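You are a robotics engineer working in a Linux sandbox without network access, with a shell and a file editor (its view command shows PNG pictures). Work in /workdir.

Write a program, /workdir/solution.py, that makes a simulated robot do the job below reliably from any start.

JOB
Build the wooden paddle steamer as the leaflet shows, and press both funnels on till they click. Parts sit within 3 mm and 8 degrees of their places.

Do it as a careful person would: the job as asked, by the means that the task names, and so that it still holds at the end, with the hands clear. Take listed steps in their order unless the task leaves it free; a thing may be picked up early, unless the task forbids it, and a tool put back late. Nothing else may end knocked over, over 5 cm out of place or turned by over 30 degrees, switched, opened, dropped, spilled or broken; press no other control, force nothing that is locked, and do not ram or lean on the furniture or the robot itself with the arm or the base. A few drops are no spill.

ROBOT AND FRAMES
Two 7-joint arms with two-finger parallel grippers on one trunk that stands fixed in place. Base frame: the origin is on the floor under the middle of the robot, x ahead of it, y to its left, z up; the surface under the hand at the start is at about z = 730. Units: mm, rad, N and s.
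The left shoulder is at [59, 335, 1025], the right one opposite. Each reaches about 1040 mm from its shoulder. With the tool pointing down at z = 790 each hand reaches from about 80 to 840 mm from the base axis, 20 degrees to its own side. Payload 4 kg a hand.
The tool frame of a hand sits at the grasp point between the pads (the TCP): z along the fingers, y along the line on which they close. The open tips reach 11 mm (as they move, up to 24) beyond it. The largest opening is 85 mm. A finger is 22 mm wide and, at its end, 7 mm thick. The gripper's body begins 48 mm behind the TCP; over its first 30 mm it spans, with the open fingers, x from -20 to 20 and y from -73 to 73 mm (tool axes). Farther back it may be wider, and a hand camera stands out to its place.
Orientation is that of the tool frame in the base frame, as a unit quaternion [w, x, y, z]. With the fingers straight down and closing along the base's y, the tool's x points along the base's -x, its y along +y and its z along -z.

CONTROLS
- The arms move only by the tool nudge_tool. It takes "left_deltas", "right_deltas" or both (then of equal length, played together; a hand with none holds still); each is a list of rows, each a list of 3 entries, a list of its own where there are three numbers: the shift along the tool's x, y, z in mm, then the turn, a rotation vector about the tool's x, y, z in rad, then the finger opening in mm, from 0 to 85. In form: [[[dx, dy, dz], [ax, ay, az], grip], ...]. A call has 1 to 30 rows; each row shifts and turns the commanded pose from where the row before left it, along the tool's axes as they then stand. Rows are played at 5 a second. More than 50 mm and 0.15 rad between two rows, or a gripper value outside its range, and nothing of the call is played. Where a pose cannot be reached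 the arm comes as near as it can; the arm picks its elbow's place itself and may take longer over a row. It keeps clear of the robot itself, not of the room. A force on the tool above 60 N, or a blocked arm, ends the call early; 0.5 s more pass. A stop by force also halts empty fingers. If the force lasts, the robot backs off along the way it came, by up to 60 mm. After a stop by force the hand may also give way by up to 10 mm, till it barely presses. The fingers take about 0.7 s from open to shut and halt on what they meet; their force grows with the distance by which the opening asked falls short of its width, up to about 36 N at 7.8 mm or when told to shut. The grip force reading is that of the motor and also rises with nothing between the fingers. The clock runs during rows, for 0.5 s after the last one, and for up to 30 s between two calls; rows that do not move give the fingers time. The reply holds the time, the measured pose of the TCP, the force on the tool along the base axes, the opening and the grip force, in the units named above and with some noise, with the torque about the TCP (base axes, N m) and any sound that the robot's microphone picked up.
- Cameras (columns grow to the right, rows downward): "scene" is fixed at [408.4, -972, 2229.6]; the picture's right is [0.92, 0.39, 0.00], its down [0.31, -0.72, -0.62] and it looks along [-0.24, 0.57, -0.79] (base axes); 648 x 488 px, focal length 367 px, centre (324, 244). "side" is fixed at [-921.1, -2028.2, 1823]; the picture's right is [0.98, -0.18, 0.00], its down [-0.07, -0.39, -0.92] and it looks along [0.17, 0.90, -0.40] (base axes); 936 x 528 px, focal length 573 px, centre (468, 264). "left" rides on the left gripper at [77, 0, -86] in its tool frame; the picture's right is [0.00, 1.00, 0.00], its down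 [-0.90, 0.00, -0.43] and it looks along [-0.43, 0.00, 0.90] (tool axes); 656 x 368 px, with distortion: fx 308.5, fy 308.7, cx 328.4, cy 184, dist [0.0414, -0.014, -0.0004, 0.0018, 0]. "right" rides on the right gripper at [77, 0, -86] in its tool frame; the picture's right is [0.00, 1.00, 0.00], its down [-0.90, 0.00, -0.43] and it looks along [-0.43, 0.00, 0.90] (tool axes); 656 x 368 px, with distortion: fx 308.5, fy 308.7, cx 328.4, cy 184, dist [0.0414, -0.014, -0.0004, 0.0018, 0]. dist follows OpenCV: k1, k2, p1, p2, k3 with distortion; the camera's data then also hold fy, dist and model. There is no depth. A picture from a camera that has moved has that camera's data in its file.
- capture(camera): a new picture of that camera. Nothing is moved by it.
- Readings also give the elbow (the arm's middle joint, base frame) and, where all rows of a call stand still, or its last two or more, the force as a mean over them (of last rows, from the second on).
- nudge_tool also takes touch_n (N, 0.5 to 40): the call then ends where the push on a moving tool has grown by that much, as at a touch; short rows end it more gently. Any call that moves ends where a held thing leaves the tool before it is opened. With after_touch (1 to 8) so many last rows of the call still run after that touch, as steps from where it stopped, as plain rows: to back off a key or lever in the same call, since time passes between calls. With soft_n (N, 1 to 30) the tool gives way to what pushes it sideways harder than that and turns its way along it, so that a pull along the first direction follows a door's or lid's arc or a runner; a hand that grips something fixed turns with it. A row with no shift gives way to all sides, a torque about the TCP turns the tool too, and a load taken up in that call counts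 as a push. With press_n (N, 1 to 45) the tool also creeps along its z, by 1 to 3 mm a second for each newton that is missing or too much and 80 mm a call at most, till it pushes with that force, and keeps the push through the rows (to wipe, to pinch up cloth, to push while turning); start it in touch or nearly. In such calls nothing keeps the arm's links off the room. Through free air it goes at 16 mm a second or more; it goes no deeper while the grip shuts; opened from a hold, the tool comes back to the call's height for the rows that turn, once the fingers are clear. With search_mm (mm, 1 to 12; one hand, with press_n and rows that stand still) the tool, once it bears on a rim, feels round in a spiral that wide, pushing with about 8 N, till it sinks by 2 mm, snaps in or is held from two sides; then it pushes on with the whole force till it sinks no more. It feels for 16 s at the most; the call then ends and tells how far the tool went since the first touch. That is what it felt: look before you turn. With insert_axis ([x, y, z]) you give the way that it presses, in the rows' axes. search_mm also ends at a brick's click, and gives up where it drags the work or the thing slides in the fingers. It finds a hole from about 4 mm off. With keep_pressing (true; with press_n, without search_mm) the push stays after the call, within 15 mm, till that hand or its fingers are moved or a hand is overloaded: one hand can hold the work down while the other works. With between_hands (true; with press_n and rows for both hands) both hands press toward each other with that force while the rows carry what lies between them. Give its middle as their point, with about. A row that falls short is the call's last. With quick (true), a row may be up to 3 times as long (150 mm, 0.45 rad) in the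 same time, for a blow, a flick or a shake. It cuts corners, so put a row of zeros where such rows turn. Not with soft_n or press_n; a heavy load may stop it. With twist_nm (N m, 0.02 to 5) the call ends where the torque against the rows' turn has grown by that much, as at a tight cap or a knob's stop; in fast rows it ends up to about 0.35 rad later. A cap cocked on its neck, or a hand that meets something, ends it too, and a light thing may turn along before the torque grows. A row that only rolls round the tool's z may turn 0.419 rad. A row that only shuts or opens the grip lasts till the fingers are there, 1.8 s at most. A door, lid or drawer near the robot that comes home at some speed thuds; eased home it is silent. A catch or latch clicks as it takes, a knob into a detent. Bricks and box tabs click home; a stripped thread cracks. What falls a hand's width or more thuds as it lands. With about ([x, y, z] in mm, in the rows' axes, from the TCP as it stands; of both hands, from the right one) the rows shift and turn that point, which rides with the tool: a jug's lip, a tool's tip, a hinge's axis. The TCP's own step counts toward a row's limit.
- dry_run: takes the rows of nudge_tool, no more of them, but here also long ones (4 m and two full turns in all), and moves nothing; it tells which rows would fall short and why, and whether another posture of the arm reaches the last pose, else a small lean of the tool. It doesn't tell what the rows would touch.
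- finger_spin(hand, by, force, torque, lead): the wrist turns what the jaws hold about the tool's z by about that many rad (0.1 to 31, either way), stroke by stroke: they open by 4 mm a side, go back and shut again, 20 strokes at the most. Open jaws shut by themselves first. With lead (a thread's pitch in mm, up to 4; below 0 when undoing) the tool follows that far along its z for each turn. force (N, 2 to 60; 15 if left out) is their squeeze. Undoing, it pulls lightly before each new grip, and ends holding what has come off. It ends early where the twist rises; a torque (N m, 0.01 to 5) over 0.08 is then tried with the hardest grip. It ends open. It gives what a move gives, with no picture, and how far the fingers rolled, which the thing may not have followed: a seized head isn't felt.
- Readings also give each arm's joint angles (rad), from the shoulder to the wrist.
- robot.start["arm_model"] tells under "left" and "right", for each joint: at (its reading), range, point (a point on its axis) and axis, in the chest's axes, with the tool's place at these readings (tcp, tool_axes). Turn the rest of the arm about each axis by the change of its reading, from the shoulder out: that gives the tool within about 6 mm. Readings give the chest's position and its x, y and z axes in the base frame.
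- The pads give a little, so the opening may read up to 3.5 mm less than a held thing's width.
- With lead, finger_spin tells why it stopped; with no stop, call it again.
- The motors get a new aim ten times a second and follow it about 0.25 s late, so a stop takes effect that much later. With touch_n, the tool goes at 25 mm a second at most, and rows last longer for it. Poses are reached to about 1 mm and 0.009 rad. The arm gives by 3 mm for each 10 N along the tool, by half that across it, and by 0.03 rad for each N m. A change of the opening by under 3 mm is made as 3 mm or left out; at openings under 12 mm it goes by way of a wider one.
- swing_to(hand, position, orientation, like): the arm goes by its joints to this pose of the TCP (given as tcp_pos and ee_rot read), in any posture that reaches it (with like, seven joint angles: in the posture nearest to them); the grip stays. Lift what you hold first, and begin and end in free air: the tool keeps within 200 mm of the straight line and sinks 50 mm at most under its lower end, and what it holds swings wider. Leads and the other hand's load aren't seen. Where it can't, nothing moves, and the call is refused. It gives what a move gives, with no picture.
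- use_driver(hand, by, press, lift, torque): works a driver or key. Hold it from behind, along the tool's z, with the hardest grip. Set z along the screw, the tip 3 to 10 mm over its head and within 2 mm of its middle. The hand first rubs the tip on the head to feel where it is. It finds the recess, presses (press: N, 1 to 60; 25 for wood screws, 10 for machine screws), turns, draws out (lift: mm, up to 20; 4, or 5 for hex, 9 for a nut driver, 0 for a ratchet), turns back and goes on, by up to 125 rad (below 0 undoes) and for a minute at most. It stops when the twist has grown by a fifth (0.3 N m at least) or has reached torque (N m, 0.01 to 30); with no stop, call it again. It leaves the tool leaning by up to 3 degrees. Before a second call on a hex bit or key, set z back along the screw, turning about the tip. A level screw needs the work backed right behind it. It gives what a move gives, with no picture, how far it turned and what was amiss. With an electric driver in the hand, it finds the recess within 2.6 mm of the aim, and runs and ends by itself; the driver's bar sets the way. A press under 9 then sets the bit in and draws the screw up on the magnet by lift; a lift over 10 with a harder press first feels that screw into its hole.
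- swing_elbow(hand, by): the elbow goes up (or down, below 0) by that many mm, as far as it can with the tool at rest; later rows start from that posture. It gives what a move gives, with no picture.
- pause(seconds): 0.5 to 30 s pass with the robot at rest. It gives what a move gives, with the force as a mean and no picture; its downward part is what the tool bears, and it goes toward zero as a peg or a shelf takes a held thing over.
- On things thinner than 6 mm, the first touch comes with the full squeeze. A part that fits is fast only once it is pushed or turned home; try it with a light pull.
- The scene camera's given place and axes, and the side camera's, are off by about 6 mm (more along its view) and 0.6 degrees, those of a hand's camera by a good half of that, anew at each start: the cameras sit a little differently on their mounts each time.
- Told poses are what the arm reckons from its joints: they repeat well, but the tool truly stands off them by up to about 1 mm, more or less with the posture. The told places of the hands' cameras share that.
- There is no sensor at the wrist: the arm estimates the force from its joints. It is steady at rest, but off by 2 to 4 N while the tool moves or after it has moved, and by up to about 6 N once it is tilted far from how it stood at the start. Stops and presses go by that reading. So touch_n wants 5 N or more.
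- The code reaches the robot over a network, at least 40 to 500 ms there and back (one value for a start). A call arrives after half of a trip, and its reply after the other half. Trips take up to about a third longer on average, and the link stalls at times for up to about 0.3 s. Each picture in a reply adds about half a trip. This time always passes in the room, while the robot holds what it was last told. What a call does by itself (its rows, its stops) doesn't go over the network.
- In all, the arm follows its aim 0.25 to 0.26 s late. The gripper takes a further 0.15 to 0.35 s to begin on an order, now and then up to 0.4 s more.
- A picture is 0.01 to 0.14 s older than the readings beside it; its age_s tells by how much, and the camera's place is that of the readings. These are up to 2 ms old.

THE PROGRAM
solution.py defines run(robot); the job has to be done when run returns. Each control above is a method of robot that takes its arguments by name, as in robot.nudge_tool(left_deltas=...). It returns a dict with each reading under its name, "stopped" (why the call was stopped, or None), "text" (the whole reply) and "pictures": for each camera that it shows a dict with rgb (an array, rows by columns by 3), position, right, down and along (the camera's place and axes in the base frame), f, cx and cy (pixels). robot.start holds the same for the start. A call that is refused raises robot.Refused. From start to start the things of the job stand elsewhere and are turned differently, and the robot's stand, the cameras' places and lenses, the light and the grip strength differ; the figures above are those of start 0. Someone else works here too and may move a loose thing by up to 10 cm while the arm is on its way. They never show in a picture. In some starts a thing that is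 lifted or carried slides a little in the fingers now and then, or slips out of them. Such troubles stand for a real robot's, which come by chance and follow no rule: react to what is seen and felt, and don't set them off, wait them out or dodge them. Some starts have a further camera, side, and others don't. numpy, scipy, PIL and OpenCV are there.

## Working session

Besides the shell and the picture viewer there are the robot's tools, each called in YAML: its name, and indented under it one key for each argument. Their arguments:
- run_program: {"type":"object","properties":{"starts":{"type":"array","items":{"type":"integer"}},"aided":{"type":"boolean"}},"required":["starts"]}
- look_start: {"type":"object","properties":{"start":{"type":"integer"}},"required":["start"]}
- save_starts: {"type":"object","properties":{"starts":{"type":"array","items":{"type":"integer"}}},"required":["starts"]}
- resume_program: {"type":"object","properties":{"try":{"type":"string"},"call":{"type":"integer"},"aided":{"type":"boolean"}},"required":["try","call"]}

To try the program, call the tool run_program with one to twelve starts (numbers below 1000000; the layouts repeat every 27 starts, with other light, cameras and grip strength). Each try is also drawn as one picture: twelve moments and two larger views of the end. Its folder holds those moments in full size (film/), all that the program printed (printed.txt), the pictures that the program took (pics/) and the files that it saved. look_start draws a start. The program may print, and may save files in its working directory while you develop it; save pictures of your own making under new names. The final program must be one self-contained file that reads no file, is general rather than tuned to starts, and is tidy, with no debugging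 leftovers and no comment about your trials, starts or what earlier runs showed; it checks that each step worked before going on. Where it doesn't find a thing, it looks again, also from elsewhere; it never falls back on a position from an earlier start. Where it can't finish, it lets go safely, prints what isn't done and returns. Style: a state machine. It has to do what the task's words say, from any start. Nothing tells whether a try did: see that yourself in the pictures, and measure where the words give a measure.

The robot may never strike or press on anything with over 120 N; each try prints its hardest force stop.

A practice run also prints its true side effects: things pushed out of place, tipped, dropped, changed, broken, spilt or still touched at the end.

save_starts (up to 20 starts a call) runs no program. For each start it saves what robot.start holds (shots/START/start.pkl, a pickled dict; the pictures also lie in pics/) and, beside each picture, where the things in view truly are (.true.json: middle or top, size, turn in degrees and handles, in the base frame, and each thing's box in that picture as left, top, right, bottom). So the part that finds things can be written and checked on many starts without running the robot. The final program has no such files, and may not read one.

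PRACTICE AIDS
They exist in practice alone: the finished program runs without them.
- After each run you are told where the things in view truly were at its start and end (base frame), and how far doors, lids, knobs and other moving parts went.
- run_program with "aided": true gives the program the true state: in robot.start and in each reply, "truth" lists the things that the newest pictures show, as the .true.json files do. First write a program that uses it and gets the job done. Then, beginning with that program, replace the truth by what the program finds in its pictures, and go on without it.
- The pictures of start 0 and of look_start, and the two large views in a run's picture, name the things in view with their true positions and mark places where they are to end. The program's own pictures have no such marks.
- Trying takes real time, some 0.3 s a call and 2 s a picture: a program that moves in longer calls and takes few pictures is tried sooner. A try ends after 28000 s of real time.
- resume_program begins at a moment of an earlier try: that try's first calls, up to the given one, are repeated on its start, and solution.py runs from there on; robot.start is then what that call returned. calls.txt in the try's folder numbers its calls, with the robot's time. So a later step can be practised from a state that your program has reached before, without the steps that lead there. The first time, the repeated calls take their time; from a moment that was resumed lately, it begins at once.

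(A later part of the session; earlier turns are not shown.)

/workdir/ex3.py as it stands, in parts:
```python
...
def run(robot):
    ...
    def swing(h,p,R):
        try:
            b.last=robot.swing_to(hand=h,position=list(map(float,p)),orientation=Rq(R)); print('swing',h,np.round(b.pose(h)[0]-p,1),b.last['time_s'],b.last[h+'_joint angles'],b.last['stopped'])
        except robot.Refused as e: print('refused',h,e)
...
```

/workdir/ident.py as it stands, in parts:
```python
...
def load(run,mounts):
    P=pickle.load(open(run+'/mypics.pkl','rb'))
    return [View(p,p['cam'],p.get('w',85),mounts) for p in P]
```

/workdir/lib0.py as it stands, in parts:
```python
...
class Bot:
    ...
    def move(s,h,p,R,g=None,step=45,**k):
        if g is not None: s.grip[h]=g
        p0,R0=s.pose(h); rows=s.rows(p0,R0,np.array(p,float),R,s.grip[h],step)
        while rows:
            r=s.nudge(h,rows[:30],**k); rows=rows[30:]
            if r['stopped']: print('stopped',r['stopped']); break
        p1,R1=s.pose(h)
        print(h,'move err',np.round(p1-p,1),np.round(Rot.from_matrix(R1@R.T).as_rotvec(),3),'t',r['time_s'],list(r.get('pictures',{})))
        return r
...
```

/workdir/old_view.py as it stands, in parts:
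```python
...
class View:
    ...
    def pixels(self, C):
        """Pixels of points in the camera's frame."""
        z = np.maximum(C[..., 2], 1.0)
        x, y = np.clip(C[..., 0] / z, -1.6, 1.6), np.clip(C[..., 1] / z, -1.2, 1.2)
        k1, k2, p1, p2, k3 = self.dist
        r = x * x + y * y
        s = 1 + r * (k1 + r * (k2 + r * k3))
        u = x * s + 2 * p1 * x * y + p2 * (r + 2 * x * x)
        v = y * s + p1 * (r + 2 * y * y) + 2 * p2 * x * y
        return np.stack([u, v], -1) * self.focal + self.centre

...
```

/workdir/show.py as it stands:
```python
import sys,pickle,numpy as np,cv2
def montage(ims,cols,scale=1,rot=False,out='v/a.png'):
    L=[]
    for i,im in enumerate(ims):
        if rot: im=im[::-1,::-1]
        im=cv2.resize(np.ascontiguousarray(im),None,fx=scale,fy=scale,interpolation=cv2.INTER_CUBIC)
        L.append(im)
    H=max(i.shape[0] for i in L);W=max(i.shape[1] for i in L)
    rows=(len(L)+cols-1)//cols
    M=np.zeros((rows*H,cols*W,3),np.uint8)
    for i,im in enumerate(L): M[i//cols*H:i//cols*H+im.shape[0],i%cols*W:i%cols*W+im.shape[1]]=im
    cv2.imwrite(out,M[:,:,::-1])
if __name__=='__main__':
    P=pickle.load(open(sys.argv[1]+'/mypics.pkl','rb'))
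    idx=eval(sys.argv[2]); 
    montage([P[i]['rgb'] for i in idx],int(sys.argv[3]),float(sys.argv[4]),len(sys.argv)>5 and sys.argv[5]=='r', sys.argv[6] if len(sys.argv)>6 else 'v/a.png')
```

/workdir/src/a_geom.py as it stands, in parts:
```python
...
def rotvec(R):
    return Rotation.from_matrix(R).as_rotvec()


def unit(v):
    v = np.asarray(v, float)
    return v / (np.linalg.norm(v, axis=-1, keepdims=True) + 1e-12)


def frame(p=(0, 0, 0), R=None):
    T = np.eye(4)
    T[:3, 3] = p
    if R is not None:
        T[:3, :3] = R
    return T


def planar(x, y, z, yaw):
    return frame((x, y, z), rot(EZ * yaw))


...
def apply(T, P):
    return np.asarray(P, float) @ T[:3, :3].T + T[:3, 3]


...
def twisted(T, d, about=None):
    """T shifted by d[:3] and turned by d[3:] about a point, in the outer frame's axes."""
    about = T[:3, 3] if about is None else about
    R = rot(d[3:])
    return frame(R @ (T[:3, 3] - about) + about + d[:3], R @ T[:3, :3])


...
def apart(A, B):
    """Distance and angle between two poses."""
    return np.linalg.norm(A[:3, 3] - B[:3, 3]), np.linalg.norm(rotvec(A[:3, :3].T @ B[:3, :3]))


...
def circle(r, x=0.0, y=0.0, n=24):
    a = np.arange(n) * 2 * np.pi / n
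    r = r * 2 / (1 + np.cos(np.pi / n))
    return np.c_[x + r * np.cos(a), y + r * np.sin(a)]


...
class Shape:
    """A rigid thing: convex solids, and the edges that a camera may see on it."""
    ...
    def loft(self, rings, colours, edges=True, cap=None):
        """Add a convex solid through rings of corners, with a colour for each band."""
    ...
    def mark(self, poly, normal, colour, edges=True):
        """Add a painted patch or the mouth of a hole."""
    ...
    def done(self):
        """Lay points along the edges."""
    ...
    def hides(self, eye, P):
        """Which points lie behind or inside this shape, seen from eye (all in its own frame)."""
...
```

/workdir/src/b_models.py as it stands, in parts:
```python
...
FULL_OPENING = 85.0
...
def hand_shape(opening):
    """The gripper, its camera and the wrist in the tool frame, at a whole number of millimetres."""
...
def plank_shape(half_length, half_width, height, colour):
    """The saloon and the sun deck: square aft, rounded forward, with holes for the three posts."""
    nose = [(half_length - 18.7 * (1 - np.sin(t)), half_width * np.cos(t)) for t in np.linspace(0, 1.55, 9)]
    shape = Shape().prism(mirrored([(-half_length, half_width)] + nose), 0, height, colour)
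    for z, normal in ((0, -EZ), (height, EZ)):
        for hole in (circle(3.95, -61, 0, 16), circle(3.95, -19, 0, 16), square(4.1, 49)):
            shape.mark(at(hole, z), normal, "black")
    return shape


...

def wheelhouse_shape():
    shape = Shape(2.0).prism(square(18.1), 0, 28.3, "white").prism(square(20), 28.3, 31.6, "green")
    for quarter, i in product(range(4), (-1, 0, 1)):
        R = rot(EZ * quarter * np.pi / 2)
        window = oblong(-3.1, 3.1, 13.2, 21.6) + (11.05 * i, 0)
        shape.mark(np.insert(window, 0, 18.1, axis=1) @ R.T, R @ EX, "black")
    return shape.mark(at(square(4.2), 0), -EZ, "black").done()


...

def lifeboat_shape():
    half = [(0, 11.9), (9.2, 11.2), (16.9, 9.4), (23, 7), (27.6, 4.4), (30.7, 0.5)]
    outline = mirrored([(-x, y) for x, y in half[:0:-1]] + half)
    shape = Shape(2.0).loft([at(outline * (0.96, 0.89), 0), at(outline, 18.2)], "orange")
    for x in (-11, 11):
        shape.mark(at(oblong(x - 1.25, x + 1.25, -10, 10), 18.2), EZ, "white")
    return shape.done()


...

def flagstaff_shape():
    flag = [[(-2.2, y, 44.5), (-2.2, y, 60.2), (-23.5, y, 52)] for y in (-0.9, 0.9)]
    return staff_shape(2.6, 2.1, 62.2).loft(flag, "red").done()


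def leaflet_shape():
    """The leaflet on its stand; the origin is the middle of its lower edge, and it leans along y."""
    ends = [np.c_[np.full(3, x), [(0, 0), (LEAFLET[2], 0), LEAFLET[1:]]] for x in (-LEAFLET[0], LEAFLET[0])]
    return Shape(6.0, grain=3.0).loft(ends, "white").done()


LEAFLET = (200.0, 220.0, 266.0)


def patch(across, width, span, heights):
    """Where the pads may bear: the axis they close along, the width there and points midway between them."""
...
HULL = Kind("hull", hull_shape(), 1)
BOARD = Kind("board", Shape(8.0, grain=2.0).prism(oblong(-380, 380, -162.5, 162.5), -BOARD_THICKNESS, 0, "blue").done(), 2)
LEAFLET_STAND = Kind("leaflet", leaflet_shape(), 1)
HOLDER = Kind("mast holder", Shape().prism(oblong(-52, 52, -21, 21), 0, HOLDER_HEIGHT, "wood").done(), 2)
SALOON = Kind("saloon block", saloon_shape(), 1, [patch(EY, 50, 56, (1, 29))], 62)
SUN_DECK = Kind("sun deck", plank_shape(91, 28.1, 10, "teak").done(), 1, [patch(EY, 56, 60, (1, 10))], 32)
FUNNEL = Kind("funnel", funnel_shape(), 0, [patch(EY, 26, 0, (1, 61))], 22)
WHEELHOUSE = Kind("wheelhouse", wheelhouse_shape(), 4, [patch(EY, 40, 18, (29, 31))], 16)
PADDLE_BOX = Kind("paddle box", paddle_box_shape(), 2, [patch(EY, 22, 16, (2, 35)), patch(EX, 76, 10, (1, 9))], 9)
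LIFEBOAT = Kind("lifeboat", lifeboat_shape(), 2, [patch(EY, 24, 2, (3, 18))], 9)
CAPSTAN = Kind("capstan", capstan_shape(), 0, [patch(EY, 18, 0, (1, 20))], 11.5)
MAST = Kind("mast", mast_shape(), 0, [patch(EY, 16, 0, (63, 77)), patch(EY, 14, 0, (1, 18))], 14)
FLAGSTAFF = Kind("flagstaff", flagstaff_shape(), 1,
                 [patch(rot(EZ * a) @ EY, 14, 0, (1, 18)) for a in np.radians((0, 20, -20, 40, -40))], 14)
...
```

View /workdir/v/c.png

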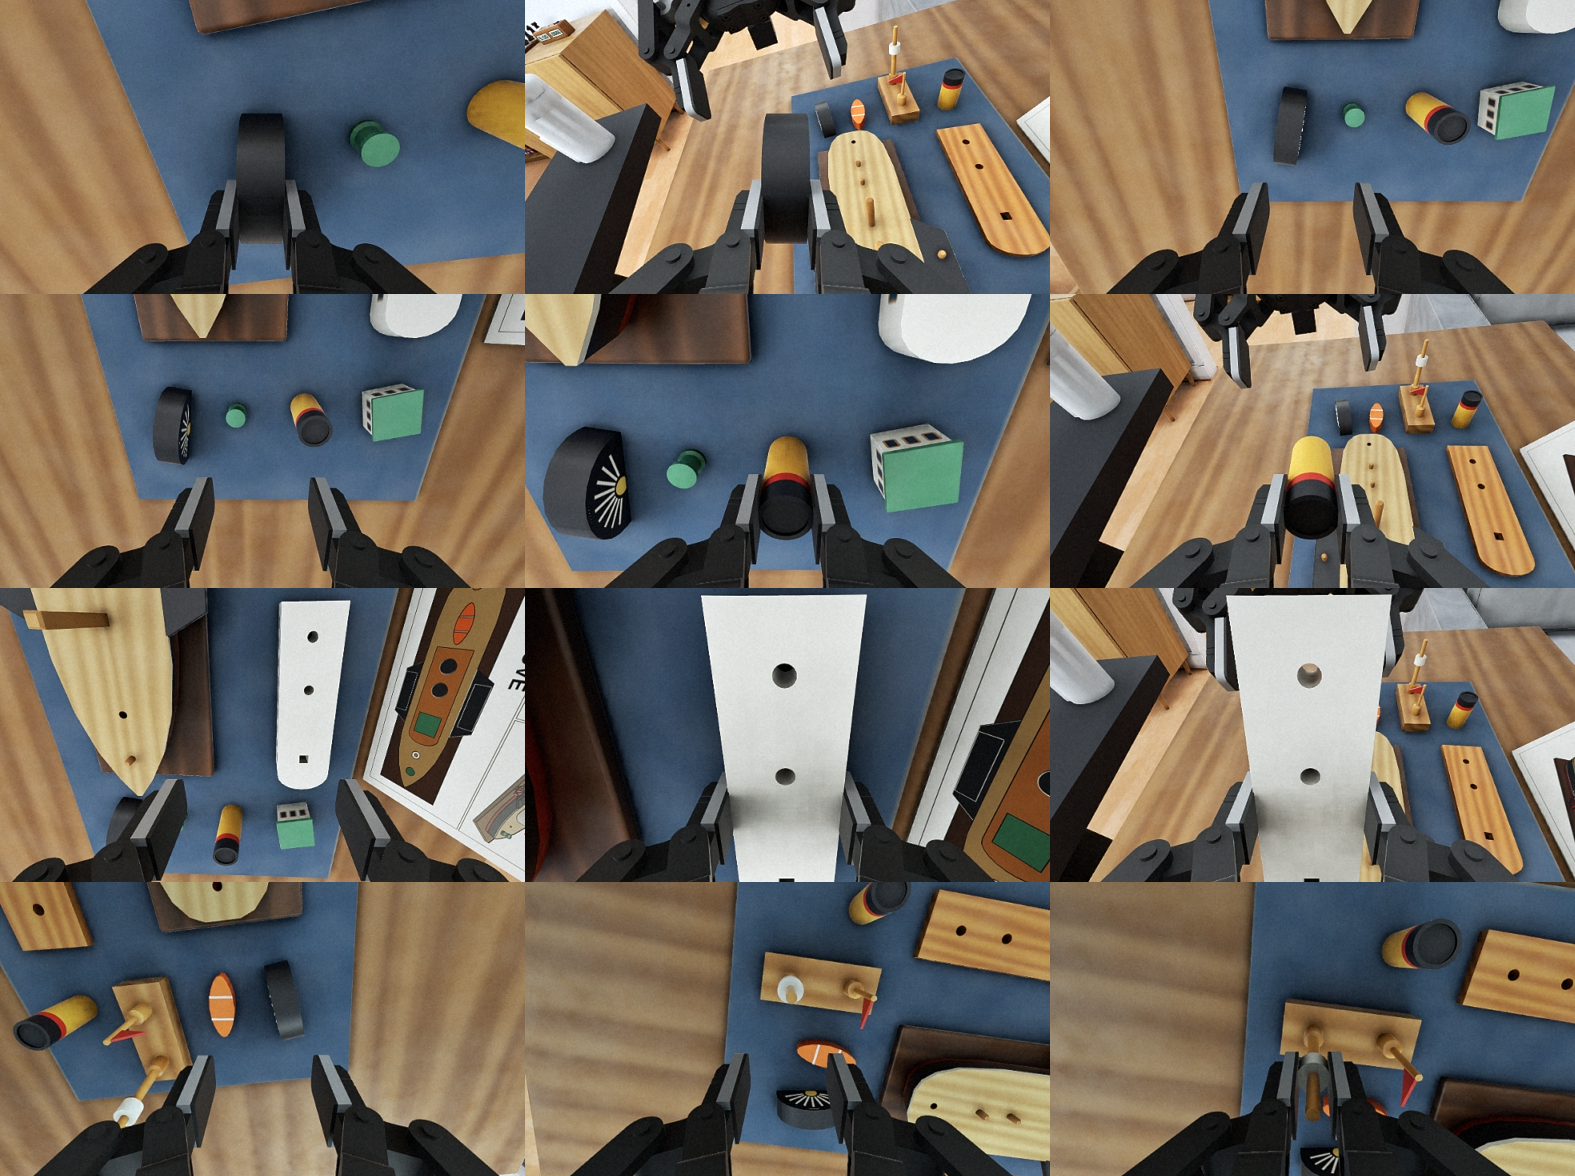

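```bash
cd /workdir; python - <<'E'
import re
s=open('src/b_models.py').read()
s=s.replace('''LEAFLET = (200.0, 220.0, 266.0)


''','')
s=s.replace('''    ends = [np.c_[np.full(3, x), [(0, 0), (LEAFLET[2], 0), LEAFLET[1:]]] for x in (-LEAFLET[0], LEAFLET[0])]
    return Shape(6.0, grain=3.0).loft(ends, "white").done()''','''    face = np.array([(-211, 0, 3), (211, 0, 3), (211, 152, 266), (-211, 152, 266)], float)
    shape = Shape(6.0, grain=3.0).loft([face, face + (0, 5, -3)], "white", edges=False)
    return shape.mark(face, unit((0, -263, 152)), "white").done()''')
open('src/b_models.py','w').write(s)
E
cat > src/c_view.py <<'E'


# ---------------------------------------------------------------- pictures

# Each paint against the board's blue: mean and spread of log(red/green), log(blue/green) and log brightness.
COLOURS = {
    "blue": ((0.0, 0.0, 0.0), (0.12, 0.10, 0.5)),
    "white": ((0.4, -0.3, 0.7), (0.12, 0.10, 0.5)),
    "black": ((0.4, -0.3, -0.8), (0.12, 0.10, 0.5)),
    "deck": ((0.4, -0.3, 0.7), (0.12, 0.10, 0.5)),
    "brown": ((0.4, -0.3, 0.7), (0.12, 0.10, 0.5)),
    "wood": ((0.4, -0.3, 0.7), (0.12, 0.10, 0.5)),
    "teak": ((0.4, -0.3, 0.7), (0.12, 0.10, 0.5)),
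    "yellow": ((0.4, -0.3, 0.7), (0.12, 0.10, 0.5)),
    "red": ((0.4, -0.3, 0.7), (0.12, 0.10, 0.5)),
    "green": ((0.4, -0.3, 0.7), (0.12, 0.10, 0.5)),
    "orange": ((0.4, -0.3, 0.7), (0.12, 0.10, 0.5)),
}


def camera_frame(picture):
    axes = np.array([picture["right"], picture["down"], picture["along"]]).T
    return frame(picture["position"], Rotation.from_matrix(axes).as_matrix())


class View:
    """One picture of a hand camera, freed of distortion, with the pose of the hand that took it."""

    def __init__(self, picture, arm):
        self.arm, self.hand = arm, hand_shape(min(round(arm.width), round(FULL_OPENING)))
        self.tool = camera_frame(picture) @ inv(arm.told_mount)
        self.focal = np.array([picture["f"], picture.get("fy", picture["f"])], float)
        self.centre = np.array([picture["cx"], picture["cy"]], float)
        raw = np.asarray(picture["rgb"], np.float32)
        self.size = raw.shape[1::-1]
        lens = np.array([[self.focal[0], 0, self.centre[0]], [0, self.focal[1], self.centre[1]], [0, 0, 1]])
        u, v = cv2.initUndistortRectifyMap(lens, np.array(picture.get("dist", np.zeros(5)), float), None, lens,
                                           self.size, cv2.CV_32FC1)
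        self.rgb = cv2.GaussianBlur(cv2.remap(raw, u, v, cv2.INTER_CUBIC, borderMode=cv2.BORDER_REPLICATE), (0, 0), 0.6)
        self.valid = (u > 3) & (v > 3) & (u < self.size[0] - 4) & (v < self.size[1] - 4)
        self.valid[[0, -1]] = self.valid[:, [0, -1]] = False
        logs = np.log(np.maximum(self.rgb, 0) + 10)
        tints = np.dstack([logs[..., 0] - logs[..., 1], logs[..., 2] - logs[..., 1], logs.mean(2)])
        board = (tints[..., 1] - tints[..., 0] > 0.35) & (tints[..., 1] > 0.1)
        if board.mean() > 0.02:
            arm.board_tint = np.median(tints[board], axis=0)
        self.tints = (tints - arm.board_tint).astype(np.float32)

    @property
    def camera(self):
        return self.tool @ self.arm.mount

    def pixels(self, C):
        """Pixels of points in the camera's frame."""
        return C[..., :2] / np.maximum(C[..., 2:], 1e-3) * self.focal + self.centre

    def project(self, P):
        return self.pixels(apply(inv(self.camera), P))

    def cells(self, uv):
        """Rows and columns of pixels; what lies outside the picture goes to its border, which is not valid."""
        return tuple((np.clip(uv[..., i], 0, self.size[i] - 1) + 0.5).astype(int) for i in (1, 0))

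    def likeness(self, tints, colour):
        """From 0 to 1, how well tints fit the paints with these numbers."""
        mean, spread = np.array(list(COLOURS.values()), np.float32)[colour].swapaxes(0, -2)
        return 1 / (1 + ((((tints - mean) / spread) ** 2).sum(-1) / 6) ** 3)

    def in_sight(self, P, others):
        """Which points are in the picture and hidden neither by the hand nor by the others."""
        seen = self.valid[self.cells(self.project(P))]
        eye = self.camera[:3, 3]
        for shape, pose in [(self.hand, self.tool)] + list(others):
            k = np.flatnonzero(seen)
            into = inv(pose)
            seen[k] = ~shape.hides(apply(into, eye), apply(into, P[k]))
        return seen

    def edges(self, shape, T, others=()):
        """Numbers of the shape's edge points that are in plain sight."""
        sight = unit(apply(inv(T), self.camera[:3, 3]) - shape.points)
        a, b = (sight * shape.n1).sum(1), (sight * shape.n2).sum(1)
        k = np.flatnonzero((a * b < 0) | (shape.sharp & (a > 0.12) & (b > 0.12)))
        return k[self.in_sight(apply(T, shape.points[k]), [(shape, T)] + list(others))]

    def measure(self, shape, T, k, reach):
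        """For edge points: their places, the pixels they move across their edge for 1 mm along each base
        axis, how many pixels off the picture's nearest edge lies, and how much that edge counts."""
        camera = self.camera
        P = apply(T, shape.points[k])
        C = apply(inv(camera), P)
        uv = self.pixels(C)
        along = unit(self.project(P + 0.1 * shape.tangents[k] @ T[:3, :3].T) - uv)
        normal = along[:, ::-1] * (1, -1)
        g = normal * self.focal / C[:, 2:]
        pull = np.c_[g, -(g * C[:, :2]).sum(1) / C[:, 2]] @ camera[:3, :3].T

        steps = np.arange(-reach - 1.5, reach + 1.6, 0.5)
        line = uv[:, None] + normal[:, None] * steps[:, None]
        profile = 0
        for side in (-1, 0, 1):
            q = (line + side * along[:, None]).astype(np.float32)
            profile = profile + cv2.remap(self.rgb, q[..., 0], q[..., 1], cv2.INTER_CUBIC,
                                          borderMode=cv2.BORDER_REPLICATE) / 3
        level = profile[:, 2:].mean(2) + profile[:, :-2].mean(2)
        slope = np.linalg.norm(profile[:, 2:] - profile[:, :-2], axis=2) * np.sqrt(200 / (abs(level) + 50))
        before, middle, after = slope[:, :-2], slope[:, 1:-1], slope[:, 2:]
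        merit = ((middle >= before) & (middle > after)) * np.minimum(middle, 50)
        best = (merit * np.exp(-0.5 * (steps[2:-2] / (0.7 * reach)) ** 2)).argmax(1)
        pick = np.arange(len(k)), best
        bend = np.minimum(before[pick] - 2 * middle[pick] + after[pick], -1e-6)
        offset = steps[2:-2][best] + np.clip(0.25 * (before[pick] - after[pick]) / bend, -0.5, 0.5)
        return P, pull, offset, np.clip((merit[pick] - 6) / 20, 0, 1)

    def cover(self, things):
        """The pixels that these shapes cover, at their poses."""
        mask = np.zeros(self.valid.shape, np.uint8)
        for shape, pose in things:
            into = inv(self.camera) @ pose
            for corners, *_ in shape.solids:
                C = apply(into, corners)
                if C[:, 2].min() > 5:
                    outline = np.clip(self.pixels(C), -5000, 5000).round().astype(np.int32)
                    cv2.fillConvexPoly(mask, cv2.convexHull(outline), 1)
        return cv2.dilate(mask, np.ones((5, 5), np.uint8)) > 0

    @cached_property
    def grain(self):
        """The direction of the edges, as doubled angles, with a length of up to 1."""
        gx, gy = (cv2.Sobel(self.rgb, -1, *order, scale=0.125) for order in ((1, 0), (0, 1)))
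        field = np.dstack([(gy * gy - gx * gx).sum(2), -2 * (gx * gy).sum(2)])
        field *= 100 / (abs(self.rgb.mean(2, keepdims=True)) + 25)
        return field / (np.linalg.norm(field, axis=2, keepdims=True) + 150)


def edge_weights(shape, k, offset, strength, reach):
    return shape.weights[k] * strength / (1 + (offset / (0.25 * reach)) ** 2) / 1.5


def fit(shape, T, views, others, spread, reaches=(6, 4, 3, 2, 2), axes=np.eye(3), about=None):
    """Lay the shape's edges onto those of the pictures. spread is how far T may be off, in shifts along and
    turns about the given axes. Returns the pose and the covariance of its shift and turn in the base frame."""
    about = apply(T, shape.middle) if about is None else about
    both = np.kron(np.eye(2), axes)
    prior = both @ np.diag(np.asarray(spread, float) ** -2) @ both.T
    change, pose = np.zeros(6), T
    for i, reach in enumerate(reaches):
        if i % 2 == 0:
            seen = [view.edges(shape, pose, others) for view in views]
        A, b = prior.copy(), -prior @ change
        for view, k in zip(views, seen):
            if len(k):
                P, pull, offset, strength = view.measure(shape, pose, k, reach)
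                J = np.c_[pull, np.cross(P - about - change[:3], pull)]
                weight = edge_weights(shape, k, offset, strength, reach)
                A, b = A + J.T @ (J * weight[:, None]), b + J.T @ (weight * offset)
        change = change + np.linalg.solve(A, b)
        pose = twisted(T, change, about)
    return pose, np.linalg.inv(A)


def agreement(shape, T, view, others):
    """How well the picture bears a pose out, from 0 to 1, and the share of the shape that it shows."""
    P, normals, colours = shape.paint
    sight = unit(apply(inv(T), view.camera[:3, 3]) - P)
    weight = np.maximum((sight * normals).sum(1), 0)
    facing = np.flatnonzero((weight > 0.1) & ~shape.hides(apply(inv(T), view.camera[:3, 3]), P))
    seen = facing[view.in_sight(apply(T, P[facing]), others)]
    k = view.edges(shape, T, others)
    if len(seen) < 5 or len(k) < 5:
        return 0.0, 0.0
    tints = view.tints[view.cells(view.project(apply(T, P[seen])))]
    painted = np.average(view.likeness(tints, colours[seen]), weights=weight[seen])
    _, _, offset, strength = view.measure(shape, T, k, 2)
    outlined = np.average((abs(offset) < 1.1) * np.minimum(3 * strength, 1), weights=shape.weights[k])
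    return painted * outlined, weight[seen].sum() / weight[facing].sum()
E
cat > dev.py <<'E'
import glob,pickle,json,sys,time
for _f in sorted(glob.glob('/workdir/src/[a-e]_*.py')): exec(compile(open(_f).read(),_f,'exec'))
from show import montage
np.set_printoptions(suppress=True,linewidth=170,precision=2)
MOUNT = frame((77, 0, -86), rot(-EY * 0.445) @ np.array([[0, -1, 0], [1, 0, 0], [0, 0, 1.0]]))
class FakeArm:
    def __init__(s,name): s.name=name;s.width=85;s.told_mount=MOUNT.copy();s.mount=MOUNT.copy();s.board_tint=np.array([-.35,.28,4.6])
KINDS={'steamer hull':HULL,'saloon block':SALOON,'sun deck':SUN_DECK,'wheelhouse':WHEELHOUSE,'paddle box':PADDLE_BOX,'lifeboat':LIFEBOAT,'capstan':CAPSTAN,'mast':MAST,'flagstaff':FLAGSTAFF,'steamer funnel':FUNNEL,'mast holder':HOLDER,'steamer project board':BOARD}
def truth(n):
    out=[]
    for cam in('scene','side','left','right'):
        try: L=json.load(open(f'/workdir/shots/{n}/pics/000_{cam}.true.json'))['things']
        except FileNotFoundError: continue
        for t in L:
            if t['name'] not in KINDS: continue
            k=KINDS[t['name']];c=np.array(t['centre']);a=np.radians(t['yaw'])
            T=planar(c[0],c[1],761 if k in(MAST,FLAGSTAFF) else 739,a)
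            if k is FLAGSTAFF: T=T@frame((8.4,0,0))
            if not any(k is k2 and apart(T,T2)[0]<3 for k2,T2 in out): out.append((k,T))
    return out
def overlay(v,items,sc=2,others=None):
    im=cv2.resize(np.clip(v.rgb,0,255).astype(np.uint8),None,fx=sc,fy=sc,interpolation=cv2.INTER_CUBIC)
    for sh,T in items:
        k=v.edges(sh,T,[o for o in (items if others is None else others) if o[1] is not T])
        for q in v.project(apply(T,sh.points[k])): cv2.circle(im,tuple(np.round(((q+.5)*sc-.5)*8).astype(int)),7,(255,0,255),-1,cv2.LINE_AA,3)
    return im
def run_views(run):
    arms={h:FakeArm(h) for h in('left','right')};V=[]
    for p in pickle.load(open(f'/workdir/runs/{run}/mypics.pkl','rb')):
        a=arms[p['cam']];a.width=p.get('w',85);V.append(View(p,a))
    return V,arms
def shot_views(n):
    s=pickle.load(open(f'/workdir/shots/{n}/start.pkl','rb'))
    return [View(s['pictures'][h],FakeArm(h)) for h in('left','right')],s
E
cat > t1.py <<'E'
from dev import *
for n in range(27):
    V,s=shot_views(n)
    o=[]
    for h,v in zip(('left','right'),V):
        q=s[h+'_ee_rot'];T=frame(s[h+'_tcp_pos'],Rotation.from_quat(q[1:]+q[:1]).as_matrix())
        M=inv(T)@camera_frame(s['pictures'][h])
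        o+=[M[:3,3].round(1),(rotvec(M[:3,:3]@MOUNT[:3,:3].T)*1000).round(0),v.focal[0],v.arm.board_tint]
    print(n,*o,len(truth(n)))
E
time python t1.py
```

```text
0 [ 77.6  -0.6 -86.7] [-3. -0.  1.] 308.5 [-0.3   0.23  4.65] [ 77.3   0.5 -87. ] [-1.  1.  0.] 308.5 [-0.25  0.22  4.7 ] 14
1 [ 77.7  -0.3 -86.8] [-0. -0. -1.] 308.5 [-0.19  0.18  4.74] [ 77.2   0.5 -87. ] [ 0. -0. -1.] 308.5 [-0.18  0.18  4.87] 14
2 [ 77.5  -0.5 -87. ] [ 0. -0.  0.] 308.5 [-0.2   0.19  4.86] [ 77.    0.4 -86.9] [-0.  1.  0.] 308.5 [-0.35  0.28  4.6 ] 13
3 [ 77.7  -0.4 -86.7] [ 2. -1.  0.] 308.5 [-0.18  0.19  4.65] [ 77.3   0.3 -86.7] [ 1. -0. -0.] 308.5 [-0.19  0.2   4.74] 14
4 [ 77.5  -0.8 -86.3] [-0. -0.  1.] 308.5 [-0.35  0.28  4.6 ] [ 77.3   0.5 -87. ] [0. 0. 2.] 308.5 [-0.35  0.28  4.6 ] 14
5 [ 77.7  -0.4 -86.8] [ 1.  1. -1.] 308.5 [-0.18  0.19  4.6 ] [ 77.2   0.6 -87. ] [ 0.  2. -1.] 308.5 [-0.22  0.21  4.67] 14
6 [ 77.5  -0.4 -86.3] [ 0. -1. -1.] 308.5 [-0.21  0.22  4.64] [ 77.4   0.  -86.8] [ 2. -1. -0.] 308.5 [-0.19  0.21  4.6 ] 13
7 [ 77.4  -0.4 -86.8] [ 0. -0.  1.] 308.5 [-0.35  0.28  4.6 ] [ 77.4   0.3 -86.8] [-0. -1.  1.] 308.5 [-0.17  0.22  4.73] 12
8 [ 77.1  -0.4 -86.5] [ 0.  0. -0.] 308.5 [-0.18  0.23  4.57] [ 77.1   0.5 -86.9] [-1.  0. -0.] 308.5 [-0.2   0.23  4.57] 14
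9 [ 77.3  -0.4 -86.1] [ 0. -1.  0.] 308.5 [-0.19  0.22  4.68] [ 77.2   0.6 -86.7] [ 0.  0. -1.] 308.5 [-0.17  0.2   4.81] 14
10 [ 77.3  -0.8 -86.8] [ 0. -0. -0.] 308.5 [-0.17  0.19  4.61] [ 77.3   0.7 -86.9] [ 1. -1.  0.] 308.5 [-0.35  0.28  4.6 ] 14
11 [ 77.6  -0.5 -86.7] [-1.  0.  1.] 308.5 [-0.19  0.19  4.63] [ 77.1   0.5 -86.7] [ 0. -2.  0.] 308.5 [-0.2   0.18  4.74] 14
12 [ 77.5  -0.5 -86.8] [-1.  0. -0.] 308.5 [-0.19  0.2   4.63] [ 77.2   0.5 -86.9] [ 1.  1. -0.] 308.5 [-0.19  0.18  5.03] 14
13 [ 77.6  -0.5 -86.8] [-0.  1. -1.] 308.5 [-0.35  0.28  4.6 ] [ 77.2   0.6 -86.6] [-1.  0. -1.] 308.5 [-0.18  0.19  4.75] 14
14 [ 77.4  -0.5 -86.5] [ 1.  1. -1.] 308.5 [-0.18  0.19  4.74] [ 77.2   0.5 -86.6] [ 0.  0. -2.] 308.5 [-0.2   0.18  4.65] 14
15 [ 77.7  -0.4 -86.4] [-1. -1.  1.] 308.5 [-0.35  0.28  4.6 ] [ 77.1   0.  -86.8] [-3.  0.  0.] 308.5 [-0.35  0.28  4.6 ] 14
16 [ 77.2  -0.8 -86.6] [ 2.  0. -1.] 308.5 [-0.35  0.28  4.6 ] [ 77.1   0.4 -86.8] [ 1. -0.  1.] 308.5 [-0.35  0.28  4.6 ] 14
17 [ 76.9  -0.6 -86.2] [ 0. -0.  0.] 308.5 [-0.35  0.28  4.6 ] [ 77.6   0.3 -87.1] [ 0. -0. -2.] 308.5 [-0.35  0.28  4.6 ] 13
18 [ 77.6  -0.7 -86.4] [-0. -1. -1.] 308.5 [-0.35  0.28  4.6 ] [ 77.3   0.3 -86.9] [-1.  0. -0.] 308.5 [-0.35  0.28  4.6 ] 13
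19 [ 77.5  -0.5 -86.4] [-0.  1.  2.] 308.5 [-0.19  0.19  4.69] [ 77.3   0.5 -86.8] [0. 2. 0.] 308.5 [-0.22  0.19  4.88] 14
20 [ 77.4  -0.3 -86.6] [-3.  0.  0.] 308.5 [-0.35  0.28  4.6 ] [ 77.4   0.2 -86.7] [-2. -0. -0.] 308.5 [-0.21  0.23  4.79] 14
21 [ 77.6  -0.6 -86.4] [1. 1. 1.] 308.5 [-0.17  0.2   4.92] [ 77.3   0.1 -87. ] [ 1. -0.  0.] 308.5 [-0.21  0.2   4.71] 14
22 [ 77.4  -0.4 -86.4] [-1.  0.  1.] 308.5 [-0.22  0.2   4.74] [ 77.5   0.6 -86.8] [-1.  1.  0.] 308.5 [-0.19  0.19  4.82] 14
23 [ 77.3  -0.6 -86.7] [0. 2. 0.] 308.5 [-0.19  0.18  4.84] [ 77.1   0.4 -87. ] [0. 3. 0.] 308.5 [-0.19  0.19  4.72] 13
24 [ 77.1  -0.3 -86.5] [-0. -0.  0.] 308.5 [-0.21  0.2   4.5 ] [ 77.1   0.7 -86.8] [-0.  0.  2.] 308.5 [-0.29  0.25  4.74] 14
25 [ 77.6  -0.7 -86.5] [ 2. -0. -0.] 308.5 [-0.23  0.18  4.74] [ 77.    0.5 -87. ] [ 2.  0. -1.] 308.5 [-0.24  0.2   4.81] 14
26 [ 77.4  -0.6 -86.3] [-0. -1. -1.] 308.5 [-0.19  0.19  4.82] [ 77.3   0.2 -87.1] [ 1. -2. -2.] 308.5 [-0.19  0.18  4.72] 14
real	0m2.164s
user	0m2.027s
sys	0m0.277s
```

```bash
cd /workdir; cat > t2.py <<'E'
from dev import *
ims=[]
for n in (0,1,4,13,15,16,17,18,21,24):
    V,s=shot_views(n)
    ims+=[s['pictures'][h]['rgb'] for h in('left','right')]
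montage(ims,4,0.6)
for n in range(27):
    V,s=shot_views(n);tr=truth(n)
    o=[]
    for v in V:
        B=[T for k,T in tr if k is BOARD][0]
        m=v.cover([(BOARD.shape,B)])&~v.cover([(k.shape,T) for k,T in tr if k is not BOARD]+[(v.hand,v.tool)])
        t=v.tints[m]+v.arm.board_tint
        o+=[m.mean().round(2),np.median(t,0),np.percentile(t[:,1]-t[:,0],[20,80])]
    print(n,*o)
V,arms=run_views('005_start0')
for v in V[::2]:
    t=v.tints+v.arm.board_tint;print(np.percentile(v.rgb[v.tints[...,1]-v.tints[...,0]>-.1],50,axis=0),end=' ')
E
python t2.py
```

```text
0 0.13 [-0.29  0.23  4.67] [0.48 0.56] 0.13 [-0.24  0.22  4.72] [0.32 0.5 ]
1 0.15 [-0.17  0.17  4.73] [0.29 0.37] 0.15 [-0.15  0.16  4.89] [0.24 0.34]Traceback (most recent call last):
  File "/workdir/t2.py", line 11, in <module>
    B=[T for k,T in tr if k is BOARD][0]
      ~~~~~~~~~~~~~~~~~~~~~~~~~~~~~~~^^^
IndexError: list index out of range
```

View /workdir/v/a.png

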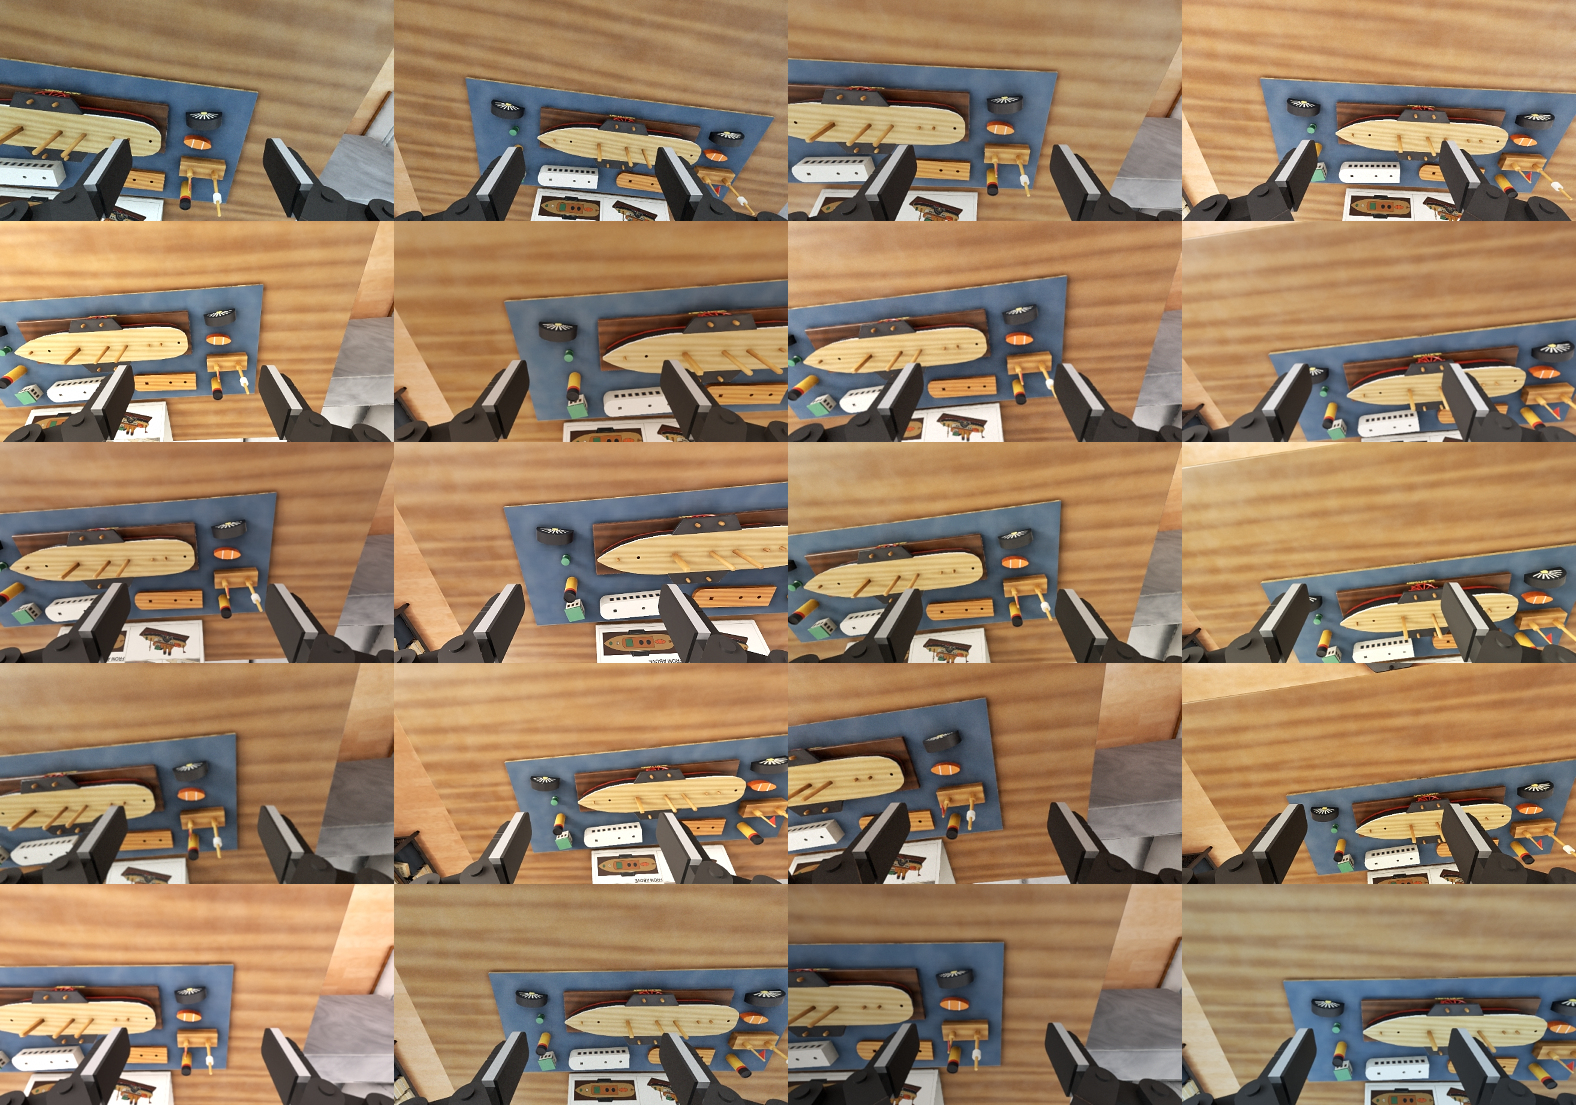

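```bash
cd /workdir; sed -i 's/board = (tints\[..., 1\] - tints\[..., 0\] > 0.35) & (tints\[..., 1\] > 0.1)/board = (tints[..., 1] - tints[..., 0] > 0.16) \& (tints[..., 1] > 0.07) \& (tints[..., 2] > 4)/' src/c_view.py
cat > t2.py <<'E'
from dev import *
from collections import defaultdict
S=defaultdict(list)
def gather(v,items,src):
    for k,T in items:
        sh=k.shape;P,N,C=sh.paint
        others=[(k2.shape,T2) for k2,T2 in items if T2 is not T]
        eye=apply(inv(T),v.camera[:3,3])
        w=(unit(eye-P)*N).sum(1)
        f=np.flatnonzero((w>.25)&~sh.hides(eye,P));f=f[v.in_sight(apply(T,P[f]),others)]
        if len(f)<5: continue
        t=v.tints[v.cells(v.project(apply(T,P[f])))]
        for c in set(C[f]):
            for top in(0,1):
                m=(C[f]==c)&((N[f,2]>.6)==top)
                if m.sum()>5: S[list(COLOURS)[c],k.name,top].append(np.median(t[m],0))
def refine(V,tr,sp):
    out=[]
    for k,T in tr:
        others=[(k2.shape,T2) for k2,T2 in tr if T2 is not T and k2 is not BOARD]
        out.append((k,fit(k.shape,T,V,others,sp,(7,5,3,2))[0]))
    return out
t0=time.time()
bt=[]
for n in range(27):
    V,s=shot_views(n);tr=truth(n)
    for v in V:
        bt.append(v.arm.board_tint)
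        gather(v,refine([v],tr,[5,5,.5,.003,.003,.02]),0)
print(np.percentile(bt,[0,10,50,90,100],axis=0))
V,arms=run_views('005_start0');tr=truth(0)
for v in V: gather(v,refine([v],tr,[4,4,.5,.003,.003,.02]),1)
for key in sorted(S):
    a=np.array(S[key]);print(f'{str(key):40s}',len(a),np.percentile(a,8,0),np.median(a,0),np.percentile(a,92,0))
print(time.time()-t0)
E
python t2.py
```

```text
[[-0.3   0.1   4.49]
 [-0.22  0.13  4.6 ]
 [-0.17  0.18  4.72]
 [-0.13  0.22  4.85]
 [-0.08  0.24  5.05]]
('black', 'funnel', 0)                   84 [ 0.21 -0.23 -0.93] [ 0.34 -0.18 -0.77] [ 0.63 -0.12 -0.5 ]
('black', 'funnel', 1)                   76 [ 0.19 -0.19 -0.69] [ 0.21 -0.17 -0.55] [ 0.24 -0.15 -0.35]
('black', 'hull', 0)                     48 [ 0.25 -0.28 -1.13] [ 0.35 -0.25 -0.85] [ 0.67 -0.2  -0.41]
('black', 'hull', 1)                     65 [ 0.21 -0.2  -0.39] [ 0.22 -0.18 -0.29] [ 0.23 -0.17 -0.2 ]
('black', 'paddle box', 0)               105 [ 0.14 -0.18 -1.39] [ 0.17 -0.14 -0.59] [ 0.19 -0.07 -0.32]
('black', 'paddle box', 1)               99 [ 0.19 -0.18 -0.53] [ 0.2  -0.16 -0.37] [ 0.22 -0.15 -0.26]
('black', 'saloon block', 0)             61 [ 0.19 -0.26 -0.54] [ 0.22 -0.23 -0.02] [ 0.24 -0.19  0.41]
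('black', 'sun deck', 1)                 20 [ 0.57 -1.02 -0.82] [ 0.66 -0.93 -0.58] [ 0.75 -0.79 -0.33]
('black', 'wheelhouse', 0)               43 [ 0.2 -0.3 -0.5] [ 0.23 -0.26 -0.04] [ 0.3  -0.23  0.32]
('blue', 'board', 0)                     17 [ 0.21 -0.52  0.01] [ 0.31 -0.39  0.21] [ 0.4  -0.17  0.33]
('blue', 'board', 1)                     68 [-0.   -0.01 -0.05] [ 0.01 -0.   -0.01] [0.01 0.   0.05]
('brown', 'hull', 0)                     11 [ 0.01 -0.17 -1.06] [ 0.16 -0.05 -0.84] [ 0.37  0.   -0.5 ]
('brown', 'hull', 1)                     78 [ 0.46 -0.48 -0.61] [ 0.53 -0.43 -0.46] [ 0.57 -0.37 -0.28]
('deck', 'hull', 1)                      75 [ 0.27 -0.53  0.47] [ 0.3  -0.49  0.52] [ 0.34 -0.44  0.62]
('green', 'capstan', 0)                  48 [-0.42 -0.45 -0.88] [-0.28 -0.4  -0.53] [-0.22 -0.35 -0.23]
('green', 'capstan', 1)                  48 [-0.25 -0.41  0.19] [-0.2  -0.36  0.28] [-0.16 -0.33  0.32]
('green', 'wheelhouse', 0)               37 [-0.2  -0.42 -0.19] [-0.06 -0.36  0.04] [ 0.15 -0.29  0.16]
('green', 'wheelhouse', 1)               45 [-0.22 -0.42  0.22] [-0.17 -0.38  0.3 ] [-0.14 -0.35  0.37]
('orange', 'lifeboat', 0)                62 [ 0.89 -0.99 -0.62] [ 0.99 -0.85 -0.48] [ 1.07 -0.76 -0.27]
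('orange', 'lifeboat', 1)                61 [ 0.49 -0.84  0.27] [ 0.58 -0.74  0.35] [ 0.65 -0.68  0.41]
('red', 'flagstaff', 0)                  21 [ 0.49 -0.52 -0.46] [ 1.09 -0.41 -0.09] [ 1.42 -0.35  0.06]
('red', 'flagstaff', 1)                  45 [ 0.56 -0.62 -0.21] [ 0.7  -0.39  0.08] [ 1.05 -0.16  0.26]
('red', 'funnel', 0)                     84 [ 0.61 -0.81 -0.38] [ 0.97 -0.53 -0.21] [ 1.19 -0.39  0.  ]
('teak', 'sun deck', 0)                  66 [ 0.52 -0.79 -0.74] [ 0.59 -0.69 -0.54] [ 0.67 -0.56  0.08]
('teak', 'sun deck', 1)                  68 [ 0.41 -0.71  0.24] [ 0.47 -0.69  0.3 ] [ 0.51 -0.55  0.46]
('white', 'lifeboat', 1)                 60 [ 0.27 -0.44  0.5 ] [ 0.36 -0.38  0.65] [ 0.46 -0.32  0.78]
('white', 'mast', 0)                     44 [ 0.15 -0.24  0.66] [ 0.19 -0.21  0.79] [ 0.24 -0.17  0.89]
('white', 'mast', 1)                     34 [ 0.17 -0.28  0.53] [ 0.2  -0.23  0.71] [ 0.25 -0.2   0.81]
('white', 'paddle box', 0)               80 [ 0.17 -0.25  0.03] [ 0.19 -0.21  0.3 ] [ 0.22 -0.17  0.45]
('white', 'saloon block', 0)             70 [ 0.18 -0.26  0.29] [ 0.21 -0.23  0.45] [ 0.24 -0.21  0.61]
('white', 'saloon block', 1)             67 [ 0.15 -0.23  0.71] [ 0.19 -0.21  0.78] [ 0.24 -0.17  0.88]
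('white', 'wheelhouse', 0)               51 [ 0.18 -0.27  0.03] [ 0.2  -0.24  0.24] [ 0.23 -0.22  0.45]
('wood', 'flagstaff', 0)                 59 [ 0.39 -0.8   0.07] [ 0.48 -0.74  0.21] [ 0.54 -0.64  0.36]
('wood', 'flagstaff', 1)                 56 [ 0.34 -0.7   0.22] [ 0.4  -0.64  0.38] [ 0.48 -0.57  0.5 ]
('wood', 'hull', 0)                      43 [ 0.36 -0.75  0.01] [ 0.44 -0.67  0.18] [ 0.52 -0.56  0.34]
('wood', 'mast', 0)                      58 [ 0.35 -0.82  0.02] [ 0.44 -0.72  0.28] [ 0.57 -0.63  0.4 ]
('wood', 'mast', 1)                      52 [ 0.37 -0.75  0.22] [ 0.44 -0.69  0.32] [ 0.52 -0.63  0.44]
('wood', 'mast holder', 0)               61 [ 0.54 -0.76 -0.49] [ 0.57 -0.73 -0.29] [ 0.6  -0.7  -0.11]
('wood', 'mast holder', 1)               59 [ 0.42 -0.7   0.15] [ 0.46 -0.66  0.23] [ 0.5  -0.61  0.37]
('yellow', 'funnel', 0)                  99 [ 0.39 -1.12 -0.16] [ 0.46 -1.03  0.06] [ 0.53 -0.9   0.21]
14.56093955039978
```

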